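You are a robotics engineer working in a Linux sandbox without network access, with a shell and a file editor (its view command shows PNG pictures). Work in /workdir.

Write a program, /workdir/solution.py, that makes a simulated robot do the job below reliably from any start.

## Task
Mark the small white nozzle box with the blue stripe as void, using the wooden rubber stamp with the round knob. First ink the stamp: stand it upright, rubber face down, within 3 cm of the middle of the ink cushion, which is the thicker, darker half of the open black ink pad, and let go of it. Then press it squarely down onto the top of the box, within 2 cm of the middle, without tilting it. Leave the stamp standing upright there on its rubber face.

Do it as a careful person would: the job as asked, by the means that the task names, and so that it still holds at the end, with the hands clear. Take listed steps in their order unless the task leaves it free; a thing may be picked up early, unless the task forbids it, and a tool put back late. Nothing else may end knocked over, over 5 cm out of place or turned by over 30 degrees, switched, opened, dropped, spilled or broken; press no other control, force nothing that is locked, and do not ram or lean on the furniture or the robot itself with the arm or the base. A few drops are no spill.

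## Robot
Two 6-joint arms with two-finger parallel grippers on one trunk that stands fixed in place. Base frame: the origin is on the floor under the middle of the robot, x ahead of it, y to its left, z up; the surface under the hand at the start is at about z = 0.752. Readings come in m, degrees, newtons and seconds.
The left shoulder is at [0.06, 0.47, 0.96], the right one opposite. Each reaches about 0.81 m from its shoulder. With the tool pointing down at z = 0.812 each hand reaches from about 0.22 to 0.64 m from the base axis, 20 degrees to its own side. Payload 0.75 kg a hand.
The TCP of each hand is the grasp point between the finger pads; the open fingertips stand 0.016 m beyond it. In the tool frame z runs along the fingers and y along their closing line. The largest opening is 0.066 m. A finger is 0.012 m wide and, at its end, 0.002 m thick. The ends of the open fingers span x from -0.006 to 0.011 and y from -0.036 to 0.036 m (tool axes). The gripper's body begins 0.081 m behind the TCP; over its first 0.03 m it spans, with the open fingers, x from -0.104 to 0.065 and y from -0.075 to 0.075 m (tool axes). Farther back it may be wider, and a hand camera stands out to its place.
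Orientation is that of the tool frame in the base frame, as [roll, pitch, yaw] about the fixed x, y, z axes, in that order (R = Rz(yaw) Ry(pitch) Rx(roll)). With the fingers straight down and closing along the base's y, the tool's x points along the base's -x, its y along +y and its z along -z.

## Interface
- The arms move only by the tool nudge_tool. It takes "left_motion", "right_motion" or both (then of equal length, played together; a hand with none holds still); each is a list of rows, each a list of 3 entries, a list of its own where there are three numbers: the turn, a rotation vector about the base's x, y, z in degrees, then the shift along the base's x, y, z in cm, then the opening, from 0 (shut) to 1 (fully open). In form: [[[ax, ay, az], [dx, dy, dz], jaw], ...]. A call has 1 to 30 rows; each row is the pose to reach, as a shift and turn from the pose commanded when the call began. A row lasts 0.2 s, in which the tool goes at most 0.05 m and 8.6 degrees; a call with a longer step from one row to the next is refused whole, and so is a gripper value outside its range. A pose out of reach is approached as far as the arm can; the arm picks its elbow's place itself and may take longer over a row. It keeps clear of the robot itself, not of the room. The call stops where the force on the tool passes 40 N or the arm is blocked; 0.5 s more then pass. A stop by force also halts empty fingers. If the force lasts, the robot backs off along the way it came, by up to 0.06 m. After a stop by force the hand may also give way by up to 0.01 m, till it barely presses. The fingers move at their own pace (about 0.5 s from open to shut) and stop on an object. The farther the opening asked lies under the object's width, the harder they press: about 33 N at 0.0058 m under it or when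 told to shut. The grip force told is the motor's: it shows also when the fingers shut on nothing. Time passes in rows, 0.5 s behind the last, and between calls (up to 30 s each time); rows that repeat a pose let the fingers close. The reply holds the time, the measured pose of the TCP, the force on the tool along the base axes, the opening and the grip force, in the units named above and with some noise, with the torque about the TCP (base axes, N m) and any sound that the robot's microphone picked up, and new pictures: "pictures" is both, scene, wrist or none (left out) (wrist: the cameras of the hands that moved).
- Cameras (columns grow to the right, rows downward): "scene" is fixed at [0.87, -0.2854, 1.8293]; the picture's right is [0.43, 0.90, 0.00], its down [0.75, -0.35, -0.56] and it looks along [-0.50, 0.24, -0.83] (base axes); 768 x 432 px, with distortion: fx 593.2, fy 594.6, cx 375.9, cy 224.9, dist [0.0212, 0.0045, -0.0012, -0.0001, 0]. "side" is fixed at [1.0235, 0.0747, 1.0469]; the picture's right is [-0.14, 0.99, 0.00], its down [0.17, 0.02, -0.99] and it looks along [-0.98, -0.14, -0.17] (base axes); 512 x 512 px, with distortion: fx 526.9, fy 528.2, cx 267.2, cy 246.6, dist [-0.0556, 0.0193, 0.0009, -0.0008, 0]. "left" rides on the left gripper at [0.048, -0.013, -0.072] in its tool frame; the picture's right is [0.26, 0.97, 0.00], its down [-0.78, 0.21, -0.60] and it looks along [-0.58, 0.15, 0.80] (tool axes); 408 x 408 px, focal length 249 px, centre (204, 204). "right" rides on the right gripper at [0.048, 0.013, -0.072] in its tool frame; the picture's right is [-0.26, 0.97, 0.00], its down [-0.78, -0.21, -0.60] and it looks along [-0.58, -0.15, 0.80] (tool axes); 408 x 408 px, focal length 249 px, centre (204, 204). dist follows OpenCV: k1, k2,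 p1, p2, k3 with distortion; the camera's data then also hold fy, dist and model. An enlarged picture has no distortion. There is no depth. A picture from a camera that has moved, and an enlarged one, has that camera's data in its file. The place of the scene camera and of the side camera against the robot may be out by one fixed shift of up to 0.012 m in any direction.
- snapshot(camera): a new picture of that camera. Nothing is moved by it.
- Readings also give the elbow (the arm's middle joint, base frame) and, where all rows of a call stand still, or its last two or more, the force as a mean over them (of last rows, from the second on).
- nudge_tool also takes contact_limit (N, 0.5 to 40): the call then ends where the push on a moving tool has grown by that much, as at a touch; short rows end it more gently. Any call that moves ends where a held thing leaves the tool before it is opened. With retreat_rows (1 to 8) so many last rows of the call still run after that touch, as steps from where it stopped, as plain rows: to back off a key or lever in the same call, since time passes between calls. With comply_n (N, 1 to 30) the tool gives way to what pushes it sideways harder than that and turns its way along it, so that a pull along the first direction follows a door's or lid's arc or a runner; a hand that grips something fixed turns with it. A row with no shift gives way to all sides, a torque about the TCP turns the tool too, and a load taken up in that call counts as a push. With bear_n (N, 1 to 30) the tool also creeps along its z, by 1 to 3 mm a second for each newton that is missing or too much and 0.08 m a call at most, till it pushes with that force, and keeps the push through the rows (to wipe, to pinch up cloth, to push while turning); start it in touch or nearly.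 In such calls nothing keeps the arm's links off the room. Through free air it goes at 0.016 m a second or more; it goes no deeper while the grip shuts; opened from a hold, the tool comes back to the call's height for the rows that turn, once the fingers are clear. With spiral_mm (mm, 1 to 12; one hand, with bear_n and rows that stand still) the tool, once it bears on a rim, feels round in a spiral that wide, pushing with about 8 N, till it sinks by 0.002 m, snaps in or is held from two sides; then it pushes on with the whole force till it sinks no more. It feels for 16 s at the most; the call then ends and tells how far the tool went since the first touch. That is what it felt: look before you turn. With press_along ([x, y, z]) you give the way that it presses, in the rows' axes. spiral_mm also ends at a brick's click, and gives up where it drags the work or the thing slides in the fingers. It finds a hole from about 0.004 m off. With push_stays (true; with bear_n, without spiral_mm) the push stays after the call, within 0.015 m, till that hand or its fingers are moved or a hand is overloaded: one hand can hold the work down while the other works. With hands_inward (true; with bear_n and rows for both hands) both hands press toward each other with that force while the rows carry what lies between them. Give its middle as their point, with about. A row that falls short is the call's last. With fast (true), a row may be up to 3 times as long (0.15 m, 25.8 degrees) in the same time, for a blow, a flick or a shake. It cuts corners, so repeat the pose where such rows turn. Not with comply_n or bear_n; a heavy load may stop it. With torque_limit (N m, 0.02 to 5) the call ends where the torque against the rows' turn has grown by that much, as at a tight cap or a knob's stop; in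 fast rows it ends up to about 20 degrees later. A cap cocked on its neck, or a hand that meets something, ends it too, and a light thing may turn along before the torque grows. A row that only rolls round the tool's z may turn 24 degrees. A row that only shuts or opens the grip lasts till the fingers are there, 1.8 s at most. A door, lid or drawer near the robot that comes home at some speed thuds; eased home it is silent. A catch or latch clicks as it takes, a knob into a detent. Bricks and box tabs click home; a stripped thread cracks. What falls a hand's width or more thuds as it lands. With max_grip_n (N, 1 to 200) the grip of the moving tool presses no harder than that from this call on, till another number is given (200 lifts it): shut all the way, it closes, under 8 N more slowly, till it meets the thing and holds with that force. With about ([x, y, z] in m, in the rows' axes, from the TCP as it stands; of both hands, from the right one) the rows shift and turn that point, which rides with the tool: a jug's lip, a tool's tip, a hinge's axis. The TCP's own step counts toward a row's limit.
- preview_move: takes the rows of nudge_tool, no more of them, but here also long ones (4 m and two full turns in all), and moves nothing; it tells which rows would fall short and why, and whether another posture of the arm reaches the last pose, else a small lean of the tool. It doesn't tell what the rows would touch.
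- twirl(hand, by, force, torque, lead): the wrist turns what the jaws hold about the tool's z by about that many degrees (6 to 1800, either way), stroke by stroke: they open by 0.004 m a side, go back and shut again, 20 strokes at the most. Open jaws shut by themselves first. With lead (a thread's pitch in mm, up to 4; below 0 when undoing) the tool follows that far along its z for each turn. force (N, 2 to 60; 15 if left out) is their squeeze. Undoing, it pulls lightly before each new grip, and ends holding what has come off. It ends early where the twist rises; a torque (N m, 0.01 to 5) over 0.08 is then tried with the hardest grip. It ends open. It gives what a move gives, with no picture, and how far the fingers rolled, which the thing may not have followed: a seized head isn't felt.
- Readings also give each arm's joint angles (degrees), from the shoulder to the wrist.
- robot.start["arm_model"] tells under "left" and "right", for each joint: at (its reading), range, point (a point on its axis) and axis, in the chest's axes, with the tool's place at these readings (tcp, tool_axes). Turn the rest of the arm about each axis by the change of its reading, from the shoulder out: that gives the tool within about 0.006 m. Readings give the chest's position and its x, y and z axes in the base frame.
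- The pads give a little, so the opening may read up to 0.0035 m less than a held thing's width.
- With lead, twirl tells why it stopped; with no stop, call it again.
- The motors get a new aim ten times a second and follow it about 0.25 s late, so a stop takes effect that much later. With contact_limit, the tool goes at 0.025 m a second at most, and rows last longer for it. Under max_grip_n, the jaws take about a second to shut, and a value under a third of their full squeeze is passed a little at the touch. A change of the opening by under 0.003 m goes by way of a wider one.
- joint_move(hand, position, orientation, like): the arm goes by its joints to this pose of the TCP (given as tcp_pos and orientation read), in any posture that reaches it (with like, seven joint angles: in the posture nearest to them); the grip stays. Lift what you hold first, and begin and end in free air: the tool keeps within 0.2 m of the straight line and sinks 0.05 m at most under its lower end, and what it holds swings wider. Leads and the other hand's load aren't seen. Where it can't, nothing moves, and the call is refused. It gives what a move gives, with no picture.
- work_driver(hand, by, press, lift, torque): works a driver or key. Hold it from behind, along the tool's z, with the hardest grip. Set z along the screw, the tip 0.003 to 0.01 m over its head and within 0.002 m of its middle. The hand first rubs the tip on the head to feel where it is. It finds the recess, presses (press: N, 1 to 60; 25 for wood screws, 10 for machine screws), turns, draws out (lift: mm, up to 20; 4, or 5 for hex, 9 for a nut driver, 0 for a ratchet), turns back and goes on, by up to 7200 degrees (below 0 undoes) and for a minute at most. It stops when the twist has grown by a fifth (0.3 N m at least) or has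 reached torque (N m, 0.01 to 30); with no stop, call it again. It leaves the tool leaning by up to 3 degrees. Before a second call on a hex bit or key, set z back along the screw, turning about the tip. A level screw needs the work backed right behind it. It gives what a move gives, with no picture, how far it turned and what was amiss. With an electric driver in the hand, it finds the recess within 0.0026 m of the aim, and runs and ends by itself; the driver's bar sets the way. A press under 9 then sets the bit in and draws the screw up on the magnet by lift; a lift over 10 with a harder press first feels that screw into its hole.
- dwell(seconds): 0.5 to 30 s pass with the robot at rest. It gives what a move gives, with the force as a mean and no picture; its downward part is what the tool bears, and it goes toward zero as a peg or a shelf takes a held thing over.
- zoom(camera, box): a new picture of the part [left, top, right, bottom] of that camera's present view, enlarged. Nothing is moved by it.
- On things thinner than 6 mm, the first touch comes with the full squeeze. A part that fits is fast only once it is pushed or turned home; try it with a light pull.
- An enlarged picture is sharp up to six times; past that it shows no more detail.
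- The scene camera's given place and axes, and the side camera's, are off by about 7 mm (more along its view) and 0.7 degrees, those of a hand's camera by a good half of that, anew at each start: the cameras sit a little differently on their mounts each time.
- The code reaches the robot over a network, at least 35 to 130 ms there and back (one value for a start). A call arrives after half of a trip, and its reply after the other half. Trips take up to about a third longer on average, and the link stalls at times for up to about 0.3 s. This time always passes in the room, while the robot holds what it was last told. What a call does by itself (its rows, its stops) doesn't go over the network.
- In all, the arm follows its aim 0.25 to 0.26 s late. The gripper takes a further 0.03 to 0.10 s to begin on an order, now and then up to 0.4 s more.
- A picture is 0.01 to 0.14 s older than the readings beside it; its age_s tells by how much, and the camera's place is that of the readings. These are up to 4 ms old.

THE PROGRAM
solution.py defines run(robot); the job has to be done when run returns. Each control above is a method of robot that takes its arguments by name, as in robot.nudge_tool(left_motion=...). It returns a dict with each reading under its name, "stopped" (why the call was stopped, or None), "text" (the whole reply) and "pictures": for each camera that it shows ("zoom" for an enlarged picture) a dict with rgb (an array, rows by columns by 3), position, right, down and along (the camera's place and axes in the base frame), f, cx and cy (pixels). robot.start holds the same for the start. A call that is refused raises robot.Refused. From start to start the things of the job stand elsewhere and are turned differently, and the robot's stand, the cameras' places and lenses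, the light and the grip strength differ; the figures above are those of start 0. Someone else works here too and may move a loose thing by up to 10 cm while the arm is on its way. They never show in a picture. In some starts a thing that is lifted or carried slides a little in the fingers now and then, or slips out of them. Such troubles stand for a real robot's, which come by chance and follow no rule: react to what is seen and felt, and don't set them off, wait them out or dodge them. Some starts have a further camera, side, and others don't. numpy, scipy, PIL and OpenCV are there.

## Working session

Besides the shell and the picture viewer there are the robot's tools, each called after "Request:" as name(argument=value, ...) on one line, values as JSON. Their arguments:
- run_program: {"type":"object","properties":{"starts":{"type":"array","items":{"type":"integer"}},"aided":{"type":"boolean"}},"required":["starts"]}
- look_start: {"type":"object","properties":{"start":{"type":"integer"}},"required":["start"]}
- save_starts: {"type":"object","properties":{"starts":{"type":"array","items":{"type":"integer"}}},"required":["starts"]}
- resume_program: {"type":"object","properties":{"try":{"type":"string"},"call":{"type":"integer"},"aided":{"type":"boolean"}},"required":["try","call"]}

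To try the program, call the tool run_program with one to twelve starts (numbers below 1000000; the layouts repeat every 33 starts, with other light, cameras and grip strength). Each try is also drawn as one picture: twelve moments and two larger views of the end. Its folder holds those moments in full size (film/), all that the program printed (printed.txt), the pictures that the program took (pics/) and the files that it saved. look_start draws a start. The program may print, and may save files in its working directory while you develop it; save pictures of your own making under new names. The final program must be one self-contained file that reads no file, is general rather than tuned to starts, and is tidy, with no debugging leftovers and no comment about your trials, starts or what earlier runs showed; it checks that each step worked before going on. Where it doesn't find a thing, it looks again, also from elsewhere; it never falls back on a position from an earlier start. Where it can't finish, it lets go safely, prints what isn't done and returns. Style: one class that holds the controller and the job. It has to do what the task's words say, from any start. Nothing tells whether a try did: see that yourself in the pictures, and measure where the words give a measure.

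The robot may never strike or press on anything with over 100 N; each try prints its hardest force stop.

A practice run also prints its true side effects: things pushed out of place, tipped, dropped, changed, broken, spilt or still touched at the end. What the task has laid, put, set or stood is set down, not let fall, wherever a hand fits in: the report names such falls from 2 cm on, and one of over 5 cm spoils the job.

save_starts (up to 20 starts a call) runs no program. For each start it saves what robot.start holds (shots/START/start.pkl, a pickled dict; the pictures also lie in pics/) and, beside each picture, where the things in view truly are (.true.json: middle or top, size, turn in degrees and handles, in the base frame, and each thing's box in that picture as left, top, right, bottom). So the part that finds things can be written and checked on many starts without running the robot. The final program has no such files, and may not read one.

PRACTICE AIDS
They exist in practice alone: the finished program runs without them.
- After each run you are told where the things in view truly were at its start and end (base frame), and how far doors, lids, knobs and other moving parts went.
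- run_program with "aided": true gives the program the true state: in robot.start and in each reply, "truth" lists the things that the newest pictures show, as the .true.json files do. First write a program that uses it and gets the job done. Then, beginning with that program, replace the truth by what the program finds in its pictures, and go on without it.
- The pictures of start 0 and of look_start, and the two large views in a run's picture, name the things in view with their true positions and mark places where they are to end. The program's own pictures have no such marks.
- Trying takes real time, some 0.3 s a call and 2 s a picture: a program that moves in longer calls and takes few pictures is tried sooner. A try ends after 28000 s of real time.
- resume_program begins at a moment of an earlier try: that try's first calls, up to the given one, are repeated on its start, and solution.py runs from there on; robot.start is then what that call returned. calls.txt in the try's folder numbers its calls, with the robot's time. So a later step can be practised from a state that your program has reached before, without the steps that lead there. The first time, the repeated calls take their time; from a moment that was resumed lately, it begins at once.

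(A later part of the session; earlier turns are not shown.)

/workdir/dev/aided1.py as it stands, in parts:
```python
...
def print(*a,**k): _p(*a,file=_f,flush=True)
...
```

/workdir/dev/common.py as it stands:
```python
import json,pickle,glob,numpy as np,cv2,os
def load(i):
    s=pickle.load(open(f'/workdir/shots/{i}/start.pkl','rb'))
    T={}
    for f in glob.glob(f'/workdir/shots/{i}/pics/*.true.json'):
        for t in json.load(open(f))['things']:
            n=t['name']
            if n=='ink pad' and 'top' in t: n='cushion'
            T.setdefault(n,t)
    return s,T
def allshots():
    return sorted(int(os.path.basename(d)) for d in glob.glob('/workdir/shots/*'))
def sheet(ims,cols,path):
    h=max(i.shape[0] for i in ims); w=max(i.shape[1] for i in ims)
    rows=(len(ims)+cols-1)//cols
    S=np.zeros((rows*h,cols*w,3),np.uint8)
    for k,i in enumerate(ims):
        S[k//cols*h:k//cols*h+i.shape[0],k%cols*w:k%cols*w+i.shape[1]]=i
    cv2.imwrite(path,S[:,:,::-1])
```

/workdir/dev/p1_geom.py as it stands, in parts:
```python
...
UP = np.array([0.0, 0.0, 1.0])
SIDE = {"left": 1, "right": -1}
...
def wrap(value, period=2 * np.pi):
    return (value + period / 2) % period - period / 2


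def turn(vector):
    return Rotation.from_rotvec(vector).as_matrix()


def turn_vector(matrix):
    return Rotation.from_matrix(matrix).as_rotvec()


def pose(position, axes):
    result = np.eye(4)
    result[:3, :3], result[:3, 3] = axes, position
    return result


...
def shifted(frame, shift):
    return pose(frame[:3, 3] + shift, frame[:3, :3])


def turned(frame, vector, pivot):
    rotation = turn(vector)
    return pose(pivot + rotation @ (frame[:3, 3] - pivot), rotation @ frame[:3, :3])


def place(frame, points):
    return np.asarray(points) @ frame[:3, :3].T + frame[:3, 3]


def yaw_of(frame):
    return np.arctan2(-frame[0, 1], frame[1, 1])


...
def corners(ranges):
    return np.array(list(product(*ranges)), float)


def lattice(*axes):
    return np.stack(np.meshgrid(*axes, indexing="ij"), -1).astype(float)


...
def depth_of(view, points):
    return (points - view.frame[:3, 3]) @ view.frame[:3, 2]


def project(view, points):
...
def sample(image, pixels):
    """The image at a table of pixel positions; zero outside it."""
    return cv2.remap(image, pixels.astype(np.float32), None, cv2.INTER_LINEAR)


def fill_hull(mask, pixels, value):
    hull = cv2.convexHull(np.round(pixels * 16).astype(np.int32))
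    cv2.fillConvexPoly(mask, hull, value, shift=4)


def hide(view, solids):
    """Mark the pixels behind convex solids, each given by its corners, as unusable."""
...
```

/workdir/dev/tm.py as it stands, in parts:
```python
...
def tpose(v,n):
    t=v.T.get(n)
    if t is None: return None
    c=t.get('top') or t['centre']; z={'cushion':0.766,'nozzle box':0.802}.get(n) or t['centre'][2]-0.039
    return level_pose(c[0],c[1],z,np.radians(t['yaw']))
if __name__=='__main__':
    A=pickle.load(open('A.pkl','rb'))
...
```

View /workdir/dev/s1.png

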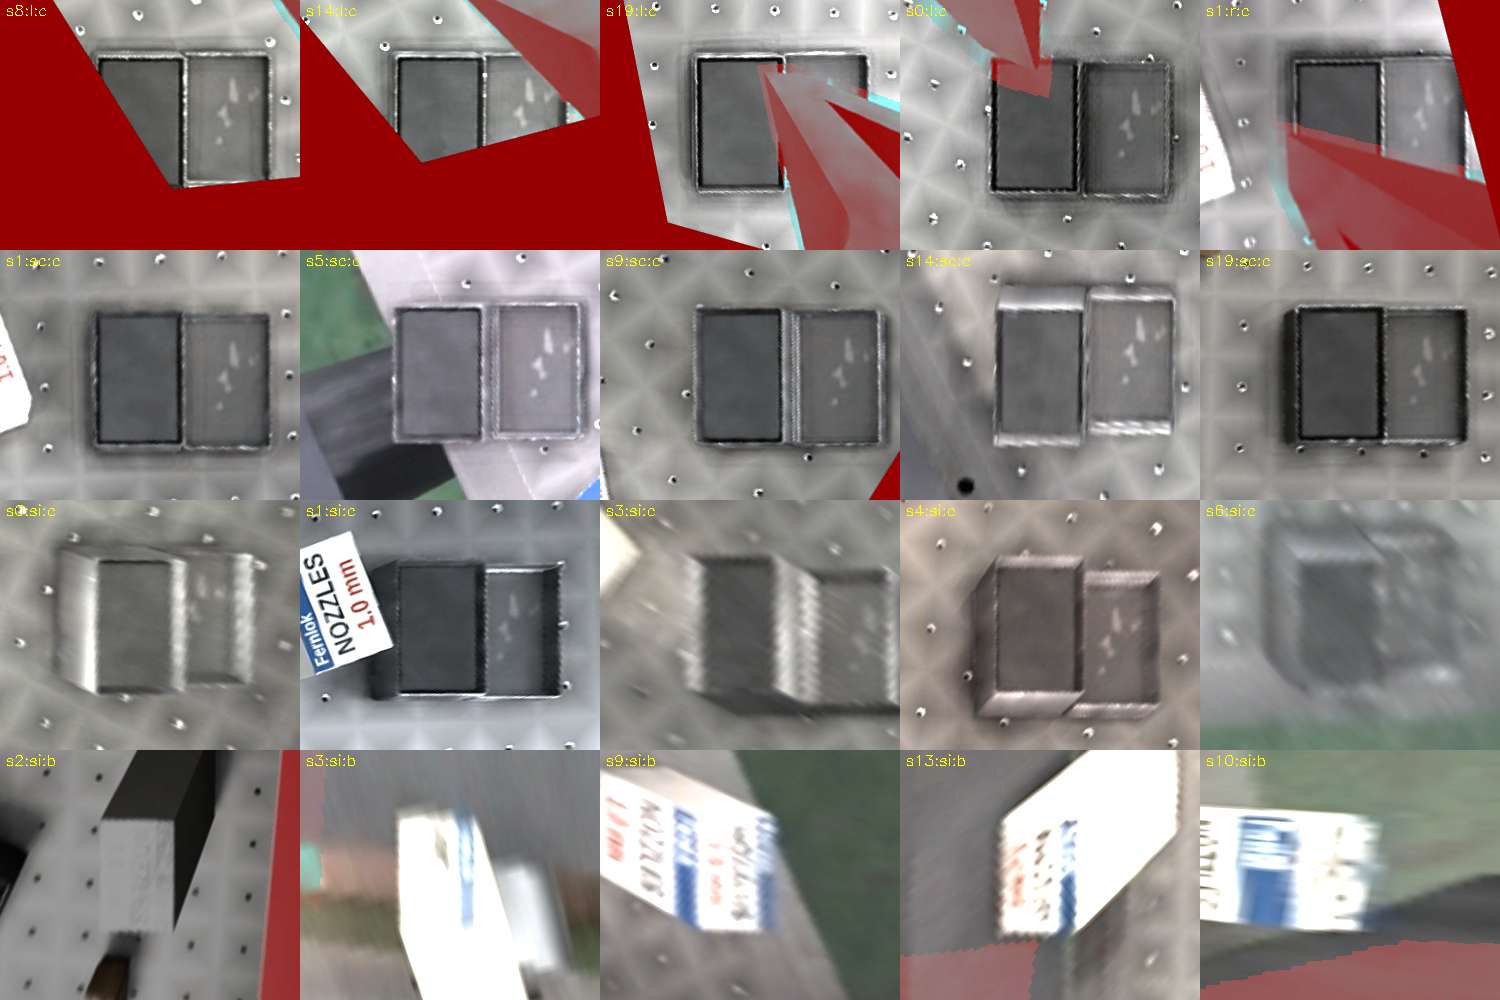

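```bash
cd /workdir/dev
cat > p2a.py <<'EOF'
from p1_geom import *

# ---------------------------------------------------------------- pad and box

def outline(x0, x1, y0, y1, width, signs=(1, 1)):
    """The four strips along a rectangle's sides."""
    w = width / 2
    return ([(x0, x1, y - w, y + w, signs[0]) for y in (y0, y1)]
            + [(x - w, x + w, y0, y1, signs[1]) for x in (x0, x1)])


# A thing's look as terms: (level, cue, weight, rectangles); a rectangle is
# (x from, to, y from, to) in mm in the thing's axes, and a sign.
PAD = SimpleNamespace(top=0.766, terms=[
    (0.766, "light", -1, [(-46, 46, -27, 27, 1)]),
    (0.766, "rough", -1, [(-43, 43, -24, 24, 1)]),
    (0.766, "line", -1, outline(-51.5, 51.5, -32.5, 32.5, 3)),
    (0.766, "line", 1, outline(-55, 55, -36, 36, 3)),
    (0.766, "line", 1, outline(-47, 47, -28, 28, 3)),
    (0.766, "edge", 1, outline(-52, 52, -33, 33, 6, (-1, 1))),
    (0.766, "colour", -1, [(-55, 55, -36, 100, 1)]),
    (0.766, "known", -1, [(-55, 55, -36, 36, 1)]),
    (0.766, "light", 0, [(-55, 55, -75, -50, 1), (-90, -68, -36, 100, 1), (68, 90, -36, 100, 1)]),
    (0.758, "light", 1, [(-46, 46, 48, 98, 1)]),
    (0.758, "rough", -1, [(-43, 43, 50, 96, 1)]),
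    (0.758, "edge", 1, outline(-53, 53, 39, 107, 7, (-1, 1))[1:]),
    (0.758, "known", -1, [(-55, 55, 38, 108, 1)]),
    (0.758, "line", 0, [(-26, -12, 77, 83, 1), (-2, 10, 69, 76, 1)]),
    ])
BOX = SimpleNamespace(top=0.802, terms=[
    (0.802, "blue", 1, [(-45, 45, 16, 30, 1)]),
    (0.802, "blue", 1, [(3, 45, 16, 30, 1)]),
    (0.802, "blue", -1, [(-45, 45, -30, 14, 1)]),
    (0.802, "colour", -1, [(-60, 60, 33, 90, 1), (-60, -47, 10, 33, 1), (47, 60, 10, 33, 1)]),
    (0.802, "red", 1, [(-26, 26, -23, -11, 1)]),
    (0.802, "red", -1, [(-45, 45, -8, 30, 1), (-45, -29, -30, -8, 1), (29, 45, -30, -8, 1)]),
    (0.802, "light", 1, [(-45, 45, -30, -24, 1), (-45, 45, -10, -5, 1), (-45, 45, 12, 15, 1), (-45, -28, -24, -10, 1), (28, 45, -24, -10, 1)]),
    (0.802, "light", -1, [(-45, 45, 16, 30, 1)]),
    (0.802, "line", -1, [(-39, 39, -4, 11, 1)]),
    (0.802, "rough", 1, [(-39, 39, -4, 11, 1)]),
    (0.802, "edge", 1, outline(-45, 45, -30, 30, 4, (-1, 1)) + [(-45, 45, 14, 18, -1)]),
    (0.802, "known", -1, [(-45, 45, -30, 30, 1)]),
    ])


def add_tones(view):
    """Give a view its pixels' brightness, red and blue as logs, free of the camera's cast."""
    logs = np.log(cv2.GaussianBlur(view.rgb.astype(np.float32), (0, 0), 0.6) + 4)
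    tint = logs[..., [0, 2]] - logs[..., [1]]
    grey = (np.abs(tint).max(2) < 0.25) & (view.clear > 0) & (np.abs(logs[..., 1] - 4.5) < 1)
    cast = np.median(tint[grey], axis=0) if grey.any() else 0
    view.tones = np.dstack([logs.mean(2), tint - cast])


def blur(image, sigma):
    return cv2.GaussianBlur(image, (0, 0), sigma)


def level_cues(view, xs, ys, z):
    """What a picture shows on a level, in 1 mm cells; each cue is zero where nothing is seen."""
    points = lattice(xs, ys, [z])[:, :, 0]
    pixels = project(view, points)
    distance = np.linalg.norm(points - view.frame[:3, 3], axis=-1)
    grain = distance ** 1.5 / np.sqrt(view.frame[2, 3] - z) / view.focal[0]
    clear = ((sample(view.clear, pixels) > 0) & (grain < 0.004)).astype(np.float32)
    known = cv2.erode(clear, np.ones((5, 5), np.uint8))
    light, red, blue = np.moveaxis(sample(blur(view.tones, max(0.0004 / grain.min(), 0.3)), pixels), -1, 0)

    def mean_light(size):
        return cv2.blur(light * clear, (size, size)) / (cv2.blur(clear, (size, size)) + 1e-4)

    along_x, along_y = np.gradient(blur(light, 0.9))
    power = along_x ** 2 + along_y ** 2 + 0.02 ** 2
    blueness, redness = np.clip((blue - red - 0.2) / 0.3, 0, 1), np.clip((red - 0.1) / 0.15, 0, 1)
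    cues = {"known": 1, "light": np.tanh((light - mean_light(101)) / 0.3),
            "line": np.tanh((blur(light, 0.7) - mean_light(9)) / 0.1),
            "rough": 1 - 0.02 ** 2 / power, "edge": (along_x ** 2 - along_y ** 2) / power,
            "slanted edge": 2 * along_x * along_y / power,
            "blue": blueness, "red": redness, "colour": np.maximum(blueness, redness)}
    return {name: (cue * known).astype(np.float32) for name, cue in cues.items()}


def stencil(rectangles, reach):
    """A term's rectangles as a picture of 1 mm cells around the thing's origin, of unit area."""
    span = np.arange(-reach, reach + 1)
    total = sum(sign * np.outer(np.clip(np.minimum(span - x0, x1 - span) + 0.5, 0, 1),
                                np.clip(np.minimum(span - y0, y1 - span) + 0.5, 0, 1))
                for x0, x1, y0, y1, sign in rectangles)
    return (total / np.abs(total).sum()).astype(np.float32)


def term_maps(model, views, middle, half, yaws, step):
    """Per term, yaw and place (`step` mm apart) the cue's mean over the term's rectangles."""
    reach = step * (int(max(np.hypot(max(-r[0], r[1]), max(-r[2], r[3])) for t in model.terms for r in t[3])) // step + 1)
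    counts = step * np.ceil(np.broadcast_to(half, 2) * 1000 / step).astype(int)
    xs, ys = (m + np.arange(-n - reach, n + reach + 1) / 1000 for m, n in zip(middle, counts))
    cues = {z: [level_cues(view, xs, ys, z) for view in views] for z in {term[0] for term in model.terms}}

    def coarse(image):
        return cv2.blur(image, (step, step))[::step, ::step].copy()

    for z, name, weight, rectangles in model.terms:
        cue, slanted = (coarse(sum(seen[key] for seen in cues[z])) for key in (name, "slanted edge"))
        mask = step ** 2 * coarse(stencil(rectangles, reach))
        yield np.array([cv2.matchTemplate(
            np.float32(cue * np.cos(2 * yaw) + slanted * np.sin(2 * yaw)) if name == "edge" else cue,
            cv2.warpAffine(mask, cv2.getRotationMatrix2D((reach // step,) * 2, np.degrees(yaw), 1), mask.shape),
            cv2.TM_CCORR) for yaw in yaws])
EOF
cat > train.py <<'EOF'
from common import *
from p2a import *
from tm import tpose
import sys,time
from multiprocessing import Pool
from scipy.ndimage import maximum_filter
n={'c':'cushion','b':'nozzle box'}[sys.argv[1]]; M=PAD if n=='cushion' else BOX
A=[v for v in pickle.load(open('A.pkl','rb')) if v.cam!='side' and v.grid]
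B=[v for v in pickle.load(open('B.pkl','rb')) if v.cam!='side' and v.grid and v.tag.split()[0] in('view','aside','hover','low','after','approach0.1','park')]
for v in B:
    S=tpose(v,'rubber stamp'); hide(v,[place(S,corners(((-.036,.036),(-.021,.021),(-.002,.02)))),place(S,corners(((-.02,.02),(-.02,.02),(.02,.082))))])
V=A+B; YW=np.radians(np.arange(0,360,5)); W0=np.array(eval(sys.argv[2]) if len(sys.argv)>2 else [t[2] for t in M.terms],np.float32)
def job(k):
    v=V[k]; F=tpose(v,n)
    if F is None: return None
    vis=sample(v.clear,project(v,place(F,lattice(np.linspace(-.05,.05,9),np.linspace(-.03,.03,7),[0])[:,:,0]))).mean()
    if vis<0.25: return None
    add_tones(v); rs=np.random.RandomState(k); mid=F[:2,3]+rs.uniform(-.04,.04,2)
    X=np.stack(list(term_maps(M,[v],mid,0.12,YW,3)),-1); del v.tones
    c=X.shape[1]//2; g=lattice(YW,mid[0]+(np.arange(X.shape[1])-c)*.003,mid[1]+(np.arange(X.shape[1])-c)*.003)
    d=np.hypot(g[...,1]-F[0,3],g[...,2]-F[1,3]); a=np.abs(wrap(g[...,0]-yaw_of(F)))
    pos=(d<0.006)&(a<0.08); neg=(d>0.012)|((np.abs(wrap(a,np.pi))>0.25) if n=='cushion' else (a>0.25))
    keep=np.zeros(d.shape,bool)
    for t in range(12):
        s=X@(W0*(1+(t>0)*0.7*rs.randn(len(W0)))+(t>0)*0.15*np.abs(W0).mean()*rs.randn(len(W0))).astype(np.float32); s[~neg]=-1e9; pk=np.flatnonzero((s==maximum_filter(s,3))&neg); keep.flat[pk[np.argsort(-s.flat[pk])[:40]]]=True
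    return v.name,v.cam,v.tag,vis,X[pos],X[keep],np.c_[d[keep]*1000,np.degrees(a[keep])]
if __name__=='__main__':
    cv2.setNumThreads(1)
    with Pool(2) as P: R=[r for r in P.map(job,range(len(V)),4) if r]
    pickle.dump(R,open(f'tr_{sys.argv[1]}.pkl','wb')); print(len(R))
EOF
cat > fitw.py <<'EOF'
from common import *
from p2a import *
import sys
from scipy.special import logsumexp,softmax
R=pickle.load(open(f'tr_{sys.argv[1]}.pkl','rb')); M=PAD if sys.argv[1]=='c' else BOX
def fit(use):
    def loss(w):
        w=w*use; L=0.002*w@w; G=0.004*w
        for _,_,_,vis,P,N,_ in R:
            i=(P@w).argmax(); X=np.vstack([P[i],N,0*w]); s=X@w; l=logsumexp(s)-s[0]; wt=vis/(1+l/3)
            L+=vis*3*np.log(1+l/3); G=G+wt*(softmax(s)@X-X[0])
            X=np.vstack([0*w,N]); s=X@w; l=logsumexp(s); L+=0.1*3*np.log(1+l/3); G=G+0.1/(1+l/3)*(softmax(s)@X)
        return L,G*use
    r=minimize(loss,np.array([t[2] for t in M.terms],float)*3*use,jac=True,method='L-BFGS-B'); return r.x*use,r.fun
def report(w):
    o=[(r[0],r[1][:2],r[2][:5],round(float(r[3]),1),round(float((r[4]@w).max()),1),round(float((r[5]@w).max()),1),r[6][(r[5]@w).argmax()].astype(int).tolist()) for r in R]
    for c in ('sc','le','ri'):
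      for lo,hi in((0.25,0.7),(0.75,1)):
        x=np.array([e[4:6] for e in o if e[1]==c and lo<=e[3]<=hi]).reshape(-1,2)
        if len(x): print(c,lo,len(x),'pos',np.percentile(x[:,0],[0,10,50]).round(1),'neg',np.percentile(x[:,1],[50,90,100]).round(1))
    print([e for e in o if e[4]<e[5]+0.5][:25])
if __name__=='__main__':
    use=np.ones(len(M.terms)); w,L=fit(use); print(round(L,1),[(t[1],round(float(x),1)) for t,x in zip(M.terms,w)]); print(w.round(1).tolist()); report(w)
    for k in range(len(use)):
        u=use.copy(); u[k]=0; print(k,M.terms[k][1],round(fit(u)[1]-L,1),end='; ')
EOF
time python3 train.py c; python3 fitw.py c
```

```text
236
88.8 [('light', -7.6), ('rough', -38.2), ('line', -7.2), ('line', 9.5), ('line', 11.9), ('edge', 30.8), ('colour', -0.5), ('known', -7.7), ('light', -5.9), ('light', 6.5), ('rough', 0.2), ('edge', 13.4), ('known', -10.3), ('line', 11.6)]
[-7.6, -38.2, -7.2, 9.5, 11.9, 30.8, -0.5, -7.7, -5.9, 6.5, 0.2, 13.4, -10.3, 11.6]
sc 0.25 18 pos [ 7.1  8.4 12.5] neg [3.6 6.5 7.5]
sc 0.75 90 pos [ 2.5  8.6 15.9] neg [1.3 5.3 9.6]
le 0.25 22 pos [1.1 6.2 9.8] neg [4.7 7.3 7.5]
le 0.75 28 pos [ 4.1 11.5 16.2] neg [3.2 6.4 8.9]
ri 0.25 50 pos [ 4.1  6.1 11. ] neg [ 4.8  8.  11.6]
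ri 0.75 28 pos [10.1 11.7 17.5] neg [ 4.3  6.  10.4]
[('s16', 'ri', 'start', 0.3, 5.8, 7.4, [118, 57]), ('11.18', 'le', 'low c', 0.3, 2.9, 4.4, [25, 178]), ('12.4', 'le', 'appro', 0.3, 7.0, 7.3, [26, 91]), ('2.4', 'ri', 'appro', 0.7, 4.1, 3.7, [38, 0]), ('4.29', 'sc', 'after', 0.3, 7.1, 7.5, [25, 86]), ('7.12', 'le', 'aside', 0.4, 1.1, 4.7, [27, 93])]
0 light 1.3; 1 rough 8.8; 2 line 0.5; 3 line 1.2; 4 line 2.1; 5 edge 11.4; 6 colour 0.0; 7 known 2.1; 8 light 0.7; 9 light 1.7; 10 rough 0.0; 11 edge 6.4; 12 known 4.7; 13 line 1.2; 
real	5m46.590s
user	11m3.308s
sys	0m9.003s
```

```bash
cd /workdir/dev; cat > f2.py <<'EOF'
from fitw import *
use=np.array([1,1,1,1,1,1,0,1,0,1,0,1,1,0.]); w,L=fit(use); print(L,w.round(1).tolist()); report(w)
o=sorted((round(float((r[4]@w).max()),1),round(float((r[5]@w).max()),1),r[0],r[1],r[2],round(float(r[3]),1)) for r in R if r[3]>0.6); print(o[:14])
o=sorted(((round(float((r[5]@w).max()),1),round(float((r[4]@w).max()),1),r[0],r[1],r[6][(r[5]@w).argmax()].astype(int).tolist()) for r in R),reverse=True); print(o[:14])
EOF
python3 f2.py c; time python3 train.py b; python3 fitw.py b
```

```text
90.61662282145795 [-6.0, -41.8, -8.6, 9.9, 11.6, 29.1, 0.0, -7.0, 0.0, 7.4, 0.0, 13.2, -9.0, 0.0]
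sc 0.25 18 pos [ 6.4  8.  12.4] neg [4.4 6.7 7.6]
sc 0.75 90 pos [ 1.8  8.1 16.2] neg [ 1.6  5.6 10.6]
le 0.25 22 pos [1.  5.6 9.6] neg [5.1 7.7 8.3]
le 0.75 28 pos [ 4.1 10.5 16.2] neg [3.1 6.5 9.3]
ri 0.25 50 pos [ 4.7  6.3 11. ] neg [ 5.2  8.8 11.6]
ri 0.75 28 pos [ 9.6 13.  18. ] neg [4.5 6.3 9.9]
[('s16', 'ri', 'start', 0.3, 5.6, 7.6, [118, 57]), ('11.18', 'le', 'low c', 0.3, 3.1, 4.0, [16, 178]), ('12.4', 'le', 'appro', 0.3, 5.5, 7.3, [26, 91]), ('4.29', 'sc', 'after', 0.3, 6.7, 7.6, [25, 86]), ('7.12', 'le', 'aside', 0.4, 1.0, 4.7, [27, 93])]
[(1.8, -7.5, 's6', 'scene', 'start', 1.0), (2.5, -2.8, '6.15', 'scene', 'hover cushion', 1.0), (3.2, -5.5, 's40', 'scene', 'start', 1.0), (3.3, -8.9, '6.45', 'scene', 'hover nozzle box', 1.0), (3.3, -8.7, '6.60', 'scene', 'after nozzle box', 1.0), (4.1, 2.1, '18.1', 'left', 'park', 1.0), (4.7, 3.1, '2.4', 'right', 'approach0.1', 0.7), (5.2, -6.8, 's37', 'scene', 'start', 1.0), (5.4, 4.1, 's4', 'right', 'start', 0.7), (6.4, 3.3, '2.48', 'right', 'low nozzle box', 0.6), (7.1, 3.7, '1.44', 'scene', 'hover nozzle box', 0.9), (7.1, 4.5, '4.15', 'scene', 'hover cushion', 0.8), (7.2, 4.8, 's73', 'right', 'start', 0.7), (7.5, 4.8, '5.59', 'right', 'after nozzle box', 0.7)]
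[(11.6, 16.7, '2.14', 'right', [26, 90]), (10.6, 25.3, 's71', 'scene', [157, 155]), (10.6, 20.5, '1.60', 'right', [14, 2]), (10.1, 14.0, '3.32', 'right', [29, 89]), (9.9, 22.9, 's35', 'right', [65, 0]), (9.6, 11.2, '1.13', 'right', [14, 2]), (9.5, 18.3, '1.61', 'scene', [12, 2]), (9.3, 12.0, '13.12', 'left', [66, 179]), (9.0, 15.9, '11.34', 'right', [14, 2]), (8.8, 15.3, '1.34', 'right', [12, 2]), (8.6, 19.6, 's81', 'scene', [12, 1]), (8.4, 11.4, '1.4', 'right', [29, 93]), (8.3, 22.4, 's82', 'scene', [14, 1]), (8.3, 19.8, 's34', 'scene', [13, 2])]
200
71.8 [('blue', 6.2), ('blue', 3.9), ('blue', -5.9), ('colour', -17.7), ('red', 10.2), ('red', -10.1), ('light', 13.0), ('light', 2.9), ('line', 0.7), ('rough', 10.3), ('edge', 36.5), ('known', -37.3)]
[6.2, 3.9, -5.9, -17.7, 10.2, -10.1, 13.0, 2.9, 0.7, 10.3, 36.5, -37.3]
sc 0.25 22 pos [4.1 5.2 7.6] neg [4.  6.3 8.2]
sc 0.75 79 pos [ 2.9  7.6 14. ] neg [ 2.7  6.8 10.7]
le 0.75 5 pos [-5.2 -0.1  7.6] neg [0.1 1.  1.4]
ri 0.25 32 pos [2.2 3.8 6.6] neg [2.8 4.8 6.3]
ri 0.75 62 pos [ 5.3  8.6 11.5] neg [0.8 3.4 5.1]
[('13.58', 'ri', 'after', 0.3, 2.2, 4.0, [102, 1])]
0 blue 0.6; 1 blue 0.6; 2 blue 0.1; 3 colour 0.9; 4 red 3.0; 5 red 0.2; 6 light 6.4; 7 light 0.3; 8 line 0.0; 9 rough 2.7; 10 edge 33.8; 11 known 40.4; 
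real	2m18.962s
user	4m19.048s
sys	0m7.752s
```

```bash
cd /workdir/dev
cat > v2.py <<'EOF'
from common import *
from p2a import *
B=pickle.load(open('B.pkl','rb')); ims=[]
sel=[v for v in B if v.cam in SIDE and v.tag.split()[0] in('approach0.035','shut','low','open')]
for v in sel[::6][:15]:
    add_tones(v); l,r,b=np.moveaxis(blur(v.tones,0.8),-1,0); warm=r-b
    m=np.dstack([np.clip(warm/1.0,0,1),np.clip(r/np.maximum(warm,0.1),0,1)*(warm>0.3),np.clip((warm-0.35)/0.2,0,1)])
    g=(np.clip(v.rgb/255.,0,1)**0.6*255).astype(np.uint8); cv2.putText(g,v.name+v.tag,(5,15),0,0.5,(255,255,0),1)
    ims+= [cv2.resize(x[:290,90:380],(260,260)) for x in (g,(m*255).astype(np.uint8))]
sheet(ims,6,'s1.png')
EOF
python3 v2.py
```

```text
(no output)
```

View /workdir/dev/s1.png

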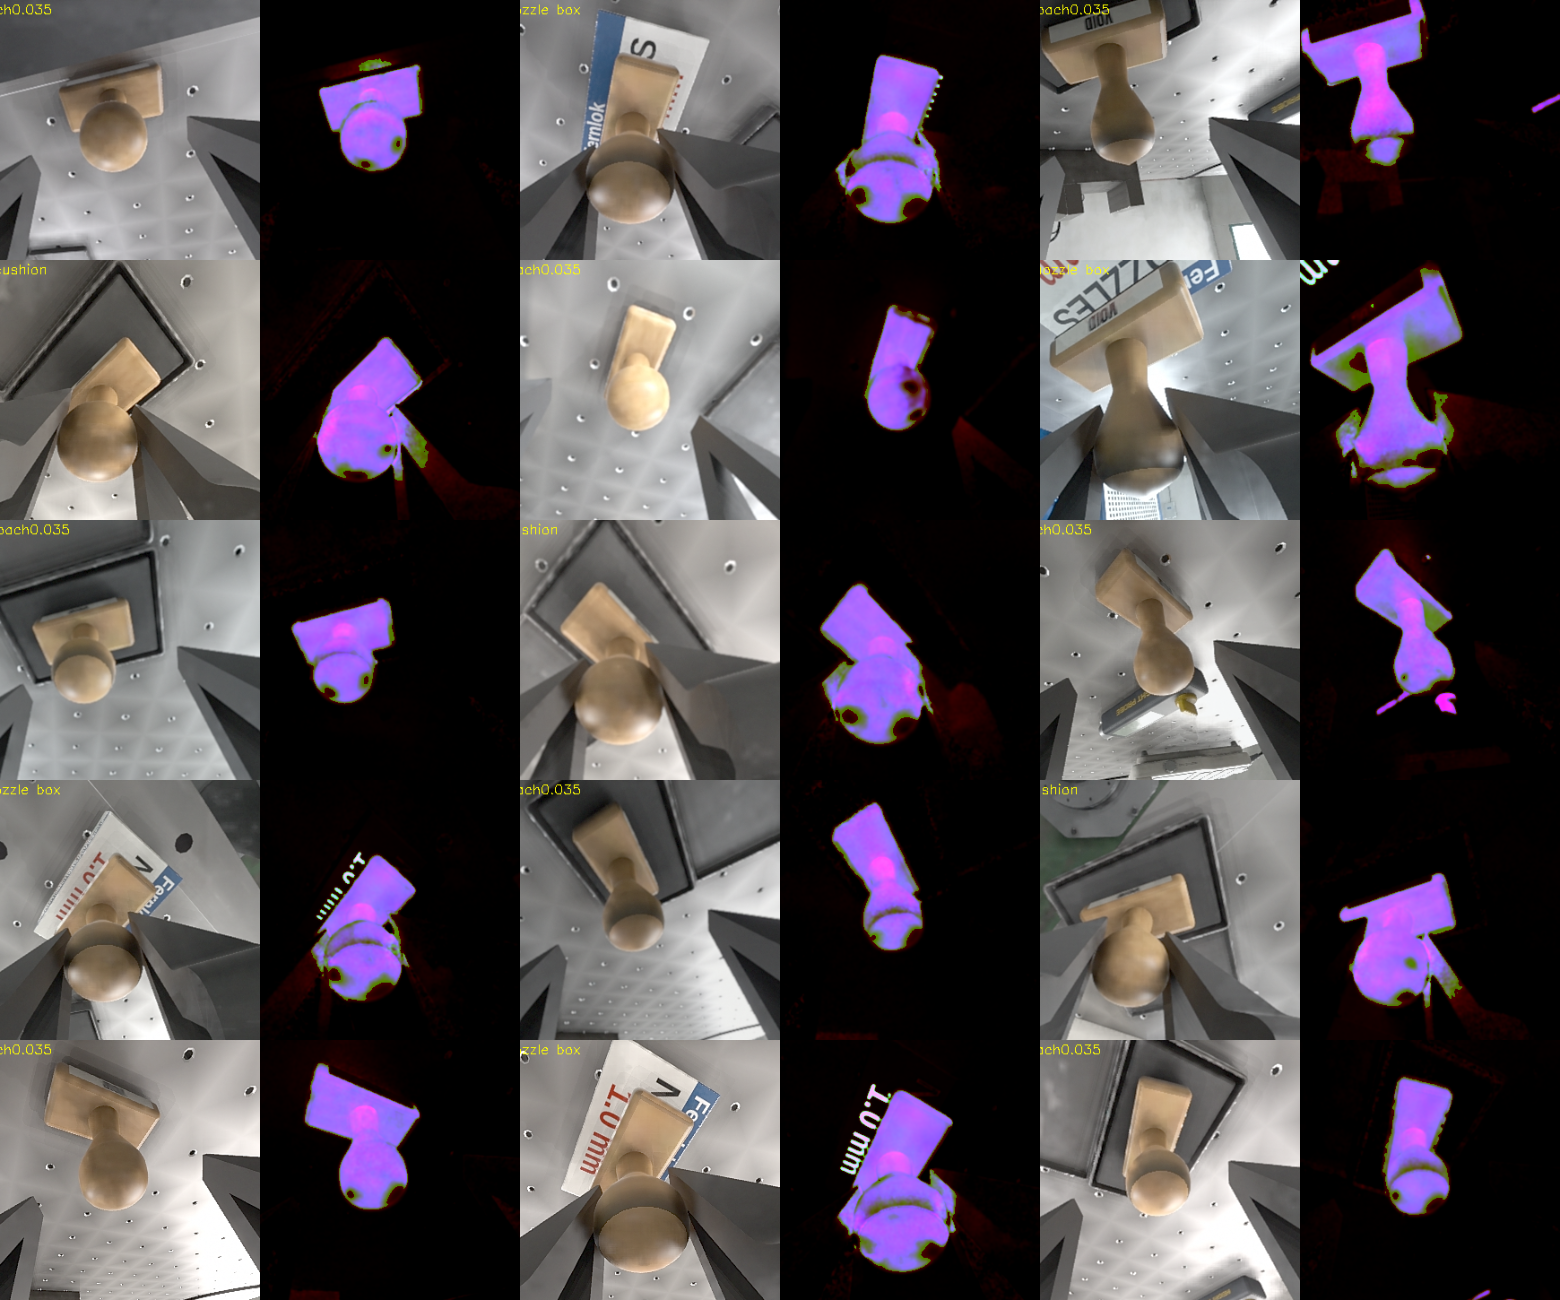

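```bash
cd /workdir/dev; cat > v3.py <<'EOF'
from common import *
from p2a import *
from tm import tpose
B=pickle.load(open('B.pkl','rb')); ims=[]
for side in (1,-1):
  out=[]
  for v in B:
    if v.cam in SIDE and v.grid and v.tag.split()[0] in('approach0.035','approach0','open','approach0.1','after'):
        F=tpose(v,'rubber stamp'); e=place(np.linalg.inv(F),v.frame[:3,3]); c=side*(e[1]-side*.016)/np.linalg.norm(e)
        if c>0.3:
            P=lattice(np.arange(.035,-.012,-.0003),np.arange(-.045,.045,.0003),[0])[:,:,0]; P=np.stack([P[...,1],P[...,2]+side*.016,P[...,0]],-1)
            px=project(v,place(F,P)); 
            if sample(v.clear,px).mean()>0.8:
                im=sample(v.rgb,px); im=(np.clip(im/255.,0,1)**0.6*255).astype(np.uint8); cv2.putText(im,f'{side} {v.name}',(5,15),0,0.5,(255,255,0),1); out.append((c,im))
  out.sort(key=lambda x:-x[0]); print(side,len(out)); ims+=[o[1] for o in out[:8]]
sheet(ims,4,'s1.png')
EOF
python3 v3.py
```

```text
1 0
-1 20
```

View /workdir/dev/s1.png

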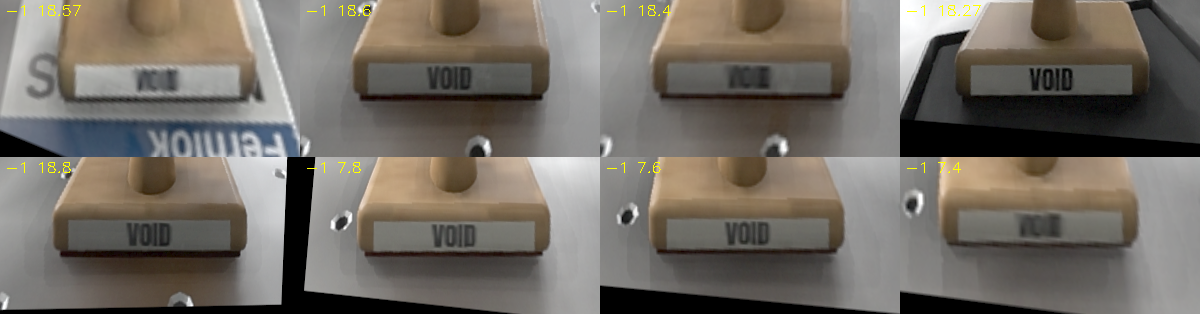

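```bash
cd /workdir/dev; cat > p2b.py <<'EOF'
from p2a import *

# ---------------------------------------------------------------- stamp

# The stamp's axes start in the middle of its rubber face; z runs up the handle.
KNOB = np.array([0.0, 0.0, 0.063])
BLOCK = (29.5, 15.5, 2.5, 17.0, 2.0)
LABEL = (25.0, 13.0)
HANDLE = ((17, 8.0), (34, 6.7), (44, 9.0), (55, 13.5), (63, 15.0), (70, 13.0), (75, 8.0), (78, 1.0))


def stamp_solids(block=BLOCK, handle=HANDLE, label=LABEL):
    """The wooden parts as convex solids, and the white label on the block's side."""
    length, width, bottom, top, rounding = block
    angles = np.linspace(0, 2 * np.pi, 24, endpoint=False)
    circle = np.stack([np.cos(angles), np.sin(angles), 0 * angles], -1)
    rings = [radius * circle + z * UP for z, radius in handle]
    ball = rounding * np.vstack([circle[::3], UP])
    inner = corners(((rounding - length, length - rounding), (rounding - width, width - rounding),
                     (bottom, top - rounding)))
    solids = [(inner[:, None] + ball).reshape(-1, 3), np.vstack(rings[:2]), np.vstack(rings[1:3]),
              np.vstack(rings[2:])]
    return [solid / 1000 for solid in solids], corners(((-label[0], label[0]), (-width,), (0, label[1]))) / 1000


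STAMP_SOLIDS, STAMP_LABEL = stamp_solids()


def wood_in(view):
    """How much each pixel looks like the stamp's wood, from 0 to 1."""
    _, red, blue = np.moveaxis(view.tones, -1, 0)
    warmth = red - blue
    hue = red / np.maximum(warmth, 0.1)
    return np.clip((warmth - 0.25) / 0.3, 0, 1) * np.clip((0.2 - np.abs(hue - 0.41)) / 0.06, 0, 1)


def stamp_window(view, stamp):
    """The wood seen around a stamp's pose in cells of about 1 mm, and a painter for that window."""
    middle = place(stamp, 0.04 * UP)
    zoom = depth_of(view, middle) / view.focal[0] / 0.001
    offset = 70 - zoom * project(view, middle)
    pixels = (lattice(np.arange(140), np.arange(140))[..., ::-1] - offset) / zoom
    known = sample(view.clear.astype(np.float32), pixels) * (zoom > 0)
    wood = sample(blur(wood_in(view), max(0.4 / zoom, 0.3)), pixels)

    def paint(frame):
        canvas = np.zeros((420, 420), np.uint8)
        shapes = [(solid, 255) for solid in STAMP_SOLIDS]
        if (view.frame[:3, 3] - place(frame, STAMP_LABEL[0])) @ frame[:3, 1] < 0:
            shapes.insert(1, (STAMP_LABEL, 0))
        for solid, value in shapes:
            fill_hull(canvas, 3 * (zoom * project(view, place(frame, solid)) + offset) + 1, value)
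        return cv2.resize(canvas, (140, 140), interpolation=cv2.INTER_AREA) / np.float32(255)

    return wood, known, paint


def fit_stamp(views, guess, shift_doubt, turn_doubt):
    """Fit the stamp's outline, starting from a guess that may be off by about the doubts.

    Returns the pose, how well it overlaps the wood, and how many whole views of it there were.
    """
    windows = [stamp_window(view, guess) for view in views]
    doubt = np.r_[shift_doubt, turn_doubt]

    def moved(x):
        return shifted(turned(guess, x[3:], place(guess, KNOB)), x[:3])

    def residuals(x, softness):
        misses = [blur((paint(moved(x)) - wood) * known, softness)[::2, ::2] for wood, known, paint in windows]
        return np.concatenate([np.sqrt(softness) * np.ravel(misses), x / doubt])

    def slopes(x, softness):
        steps = np.diag([0.0003] * 3 + [0.006] * 3) * softness
        return np.array([(residuals(x + s, softness) - residuals(x - s, softness)) / (2 * s.sum()) for s in steps]).T

    x = np.zeros(6)
    for softness in (3.0, 1.0):
        x = least_squares(residuals, x, slopes, args=(softness,), loss="soft_l1", f_scale=0.3,
                          x_scale=[0.001] * 3 + [0.02] * 3, max_nfev=12, ftol=1e-3).x
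    common = union = shown = 0
    for wood, known, paint in windows:
        shape = paint(moved(x))
        near = known * (blur(shape, 3) > 0.03)
        common += np.sum(np.minimum(shape, wood) * near)
        union += np.sum(np.maximum(shape, wood) * near)
        shown += np.sum(shape * known) / (np.sum(shape) + 1)
    return SimpleNamespace(pose=moved(x), overlap=common / (union + 1), shown=shown)
EOF
cat > t_st.py <<'EOF'
from common import *
import p2b
from p2b import *
from tm import tpose
import time,sys
B=pickle.load(open('B.pkl','rb'))
V=[v for v in B if v.cam in SIDE and v.grid and v.grid.count>=12 and v.tag.split()[0] in('approach0.035','approach0','open') and v.T['rubber stamp']['tilt']<1]; del B
print(len(V))
for v in V: add_tones(v); v.F=tpose(v,'rubber stamp'); v.G=v.F
def fitall(sd,td):
    o=[]
    for v in V:
        f=fit_stamp([v],pose(v.G[:3,3],v.F[:3,:3]),sd,td); v.G=f.pose
        Rh=turn(UP*yaw_of(v.tool)); o.append(np.r_[(place(f.pose,KNOB)-place(v.F,KNOB))@Rh*1000,np.degrees(turn_vector(f.pose[:3,:3]@v.F[:3,:3].T)@Rh),f.overlap*100])
    o=np.array(o); print('mean',o.mean(0).round(1),'std',o.std(0).round(1),'max',np.abs(o-o.mean(0)).max(0).round(1)); return o
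def setp(p):
    p2b.STAMP_SOLIDS,p2b.STAMP_LABEL=stamp_solids(p[:5],list(zip([p[3],p[7],p[8],55,62,69,74,p[9]],np.r_[p[10:17],1])),p[5:7])
if __name__=='__main__':
  t=time.time(); fitall([.01]*3,[.2]*3); print((time.time()-t)/len(V))
  p=np.r_[BLOCK,LABEL,34,44,78,8,6.7,9,13.5,15,13.5,9.]; p0=p.copy()
  for it in range(6):
    setp(p); fitall([.01,.01,.0004],[.003,.003,.2]); W=[stamp_window(v,v.G) for v in V]
    def res(p,x=np.zeros(3)):
        setp(p); return [blur((paint(shifted(turned(v.G,x[2]*UP,v.G[:3,3]),[x[0],x[1],0]))-wood)*known,1)[::2,::2].ravel() for v,(wood,known,paint) in zip(V,W)]
    r=res(p); J=[(np.array(res(p+d))-np.array(res(p-d)))/0.6 for d in 0.3*np.eye(len(p))]
    K=[np.array(res(p,d))-np.array(res(p,-d)) for d in np.diag([.0003,.0003,.01])]
    H=np.eye(len(p))*3; g=3*(p-p0)
    for i in range(len(V)):
        w=1/np.sqrt(1+(r[i]/0.3)**2)**0.5; j=np.array([a[i]*w for a in J]).T; k=np.array([a[i]*w for a in K]).T; j=j-k@np.linalg.lstsq(k,j,rcond=None)[0]; H+=j.T@j; g+=j.T@(r[i]*w)
    p=p-np.linalg.solve(H,g); print(p.round(1).tolist())
  setp(p); o=fitall([.01]*3,[.2]*3); pickle.dump(p,open('shape.pkl','wb'))
  ims=[]
  for k in np.argsort(-np.abs(o[:,3:5]).max(1))[:18]:
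    v=V[k]; wood,known,paint=stamp_window(v,v.G); im=cv2.resize((np.dstack([wood,paint(v.G),1-known])*255).astype(np.uint8),(250,250)); cv2.putText(im,v.name+str(o[k,:6].round().astype(int)),(0,15),0,0.45,(255,255,255),1); ims.append(im)
  sheet(ims,6,'s1.png')
EOF
time python3 t_st.py
```

```text
61
mean [ 3.3 -0.2 -4.8 -0.2  0.1  0.  86.8] std [3.5 1.4 4.  1.2 2.8 1.2 3.3] max [15.9  4.3 24.   4.2 15.2  5.4 14.3]
0.2535156656484135
mean [ 3.4 -0.3 -4.6 -0.   0.1  0.1 86.1] std [2.4 1.5 3.3 0.1 0.5 0.9 3.5] max [ 8.2  4.  19.6  0.4  4.   3.1 13.9]
[30.1, 15.1, 2.9, 16.9, 2.1, 25.8, 13.2, 34.0, 43.9, 78.5, 8.1, 6.9, 9.2, 13.9, 15.2, 13.4, 8.9]
mean [ 3.4 -0.4 -4.6 -0.   0.   0.1 87.3] std [2.2 1.4 3.1 0.  0.2 0.7 3.6] max [ 6.8  4.  17.6  0.1  1.9  2.3 12.5]
[30.4, 14.9, 3.1, 16.9, 2.3, 26.2, 13.4, 34.0, 43.8, 78.6, 8.1, 6.9, 9.2, 14.0, 15.3, 13.4, 8.8]
mean [ 3.4 -0.4 -4.6 -0.   0.   0.1 87.6] std [2.2 1.4 3.1 0.  0.3 0.6 3.5] max [ 6.7  4.  17.2  0.1  2.   1.8 11.8]
[30.6, 14.9, 3.3, 16.9, 2.3, 26.3, 13.4, 34.0, 43.9, 78.6, 8.1, 6.9, 9.3, 14.1, 15.3, 13.4, 8.8]
mean [ 3.4 -0.4 -4.6 -0.   0.   0.1 87.6] std [2.1 1.3 3.  0.  0.3 0.7 3.4] max [ 6.5  4.  16.9  0.1  2.1  1.9 11.4]
[30.7, 14.9, 3.2, 16.8, 2.2, 26.4, 13.4, 34.0, 44.0, 78.6, 8.1, 7.0, 9.3, 14.1, 15.4, 13.4, 8.8]
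mean [ 3.4 -0.4 -4.6 -0.   0.   0.1 87.7] std [2.1 1.3 3.  0.  0.2 0.7 3.4] max [ 6.3  4.  16.7  0.1  1.6  2.2 11.3]
[30.7, 14.9, 3.2, 16.8, 2.3, 26.4, 13.4, 34.0, 43.9, 78.6, 8.1, 7.0, 9.3, 14.1, 15.4, 13.4, 8.8]
mean [ 3.4 -0.4 -4.6 -0.   0.   0.1 87.7] std [2.  1.3 2.7 0.  0.1 0.7 3.3] max [ 4.7  4.  13.2  0.1  1.1  2.2 11.2]
[30.8, 14.9, 3.4, 16.7, 2.3, 26.4, 13.4, 34.0, 43.9, 78.6, 8.1, 7.0, 9.3, 14.1, 15.4, 13.4, 8.8]
mean [ 3.9 -0.3 -5.  -0.3  0.4 -0.2 88. ] std [3.1 1.5 3.6 0.6 2.4 0.7 3.1] max [15.3  4.2 23.1  1.4 14.   2.3 11. ]
real	1m44.472s
user	3m9.494s
sys	0m0.615s
```

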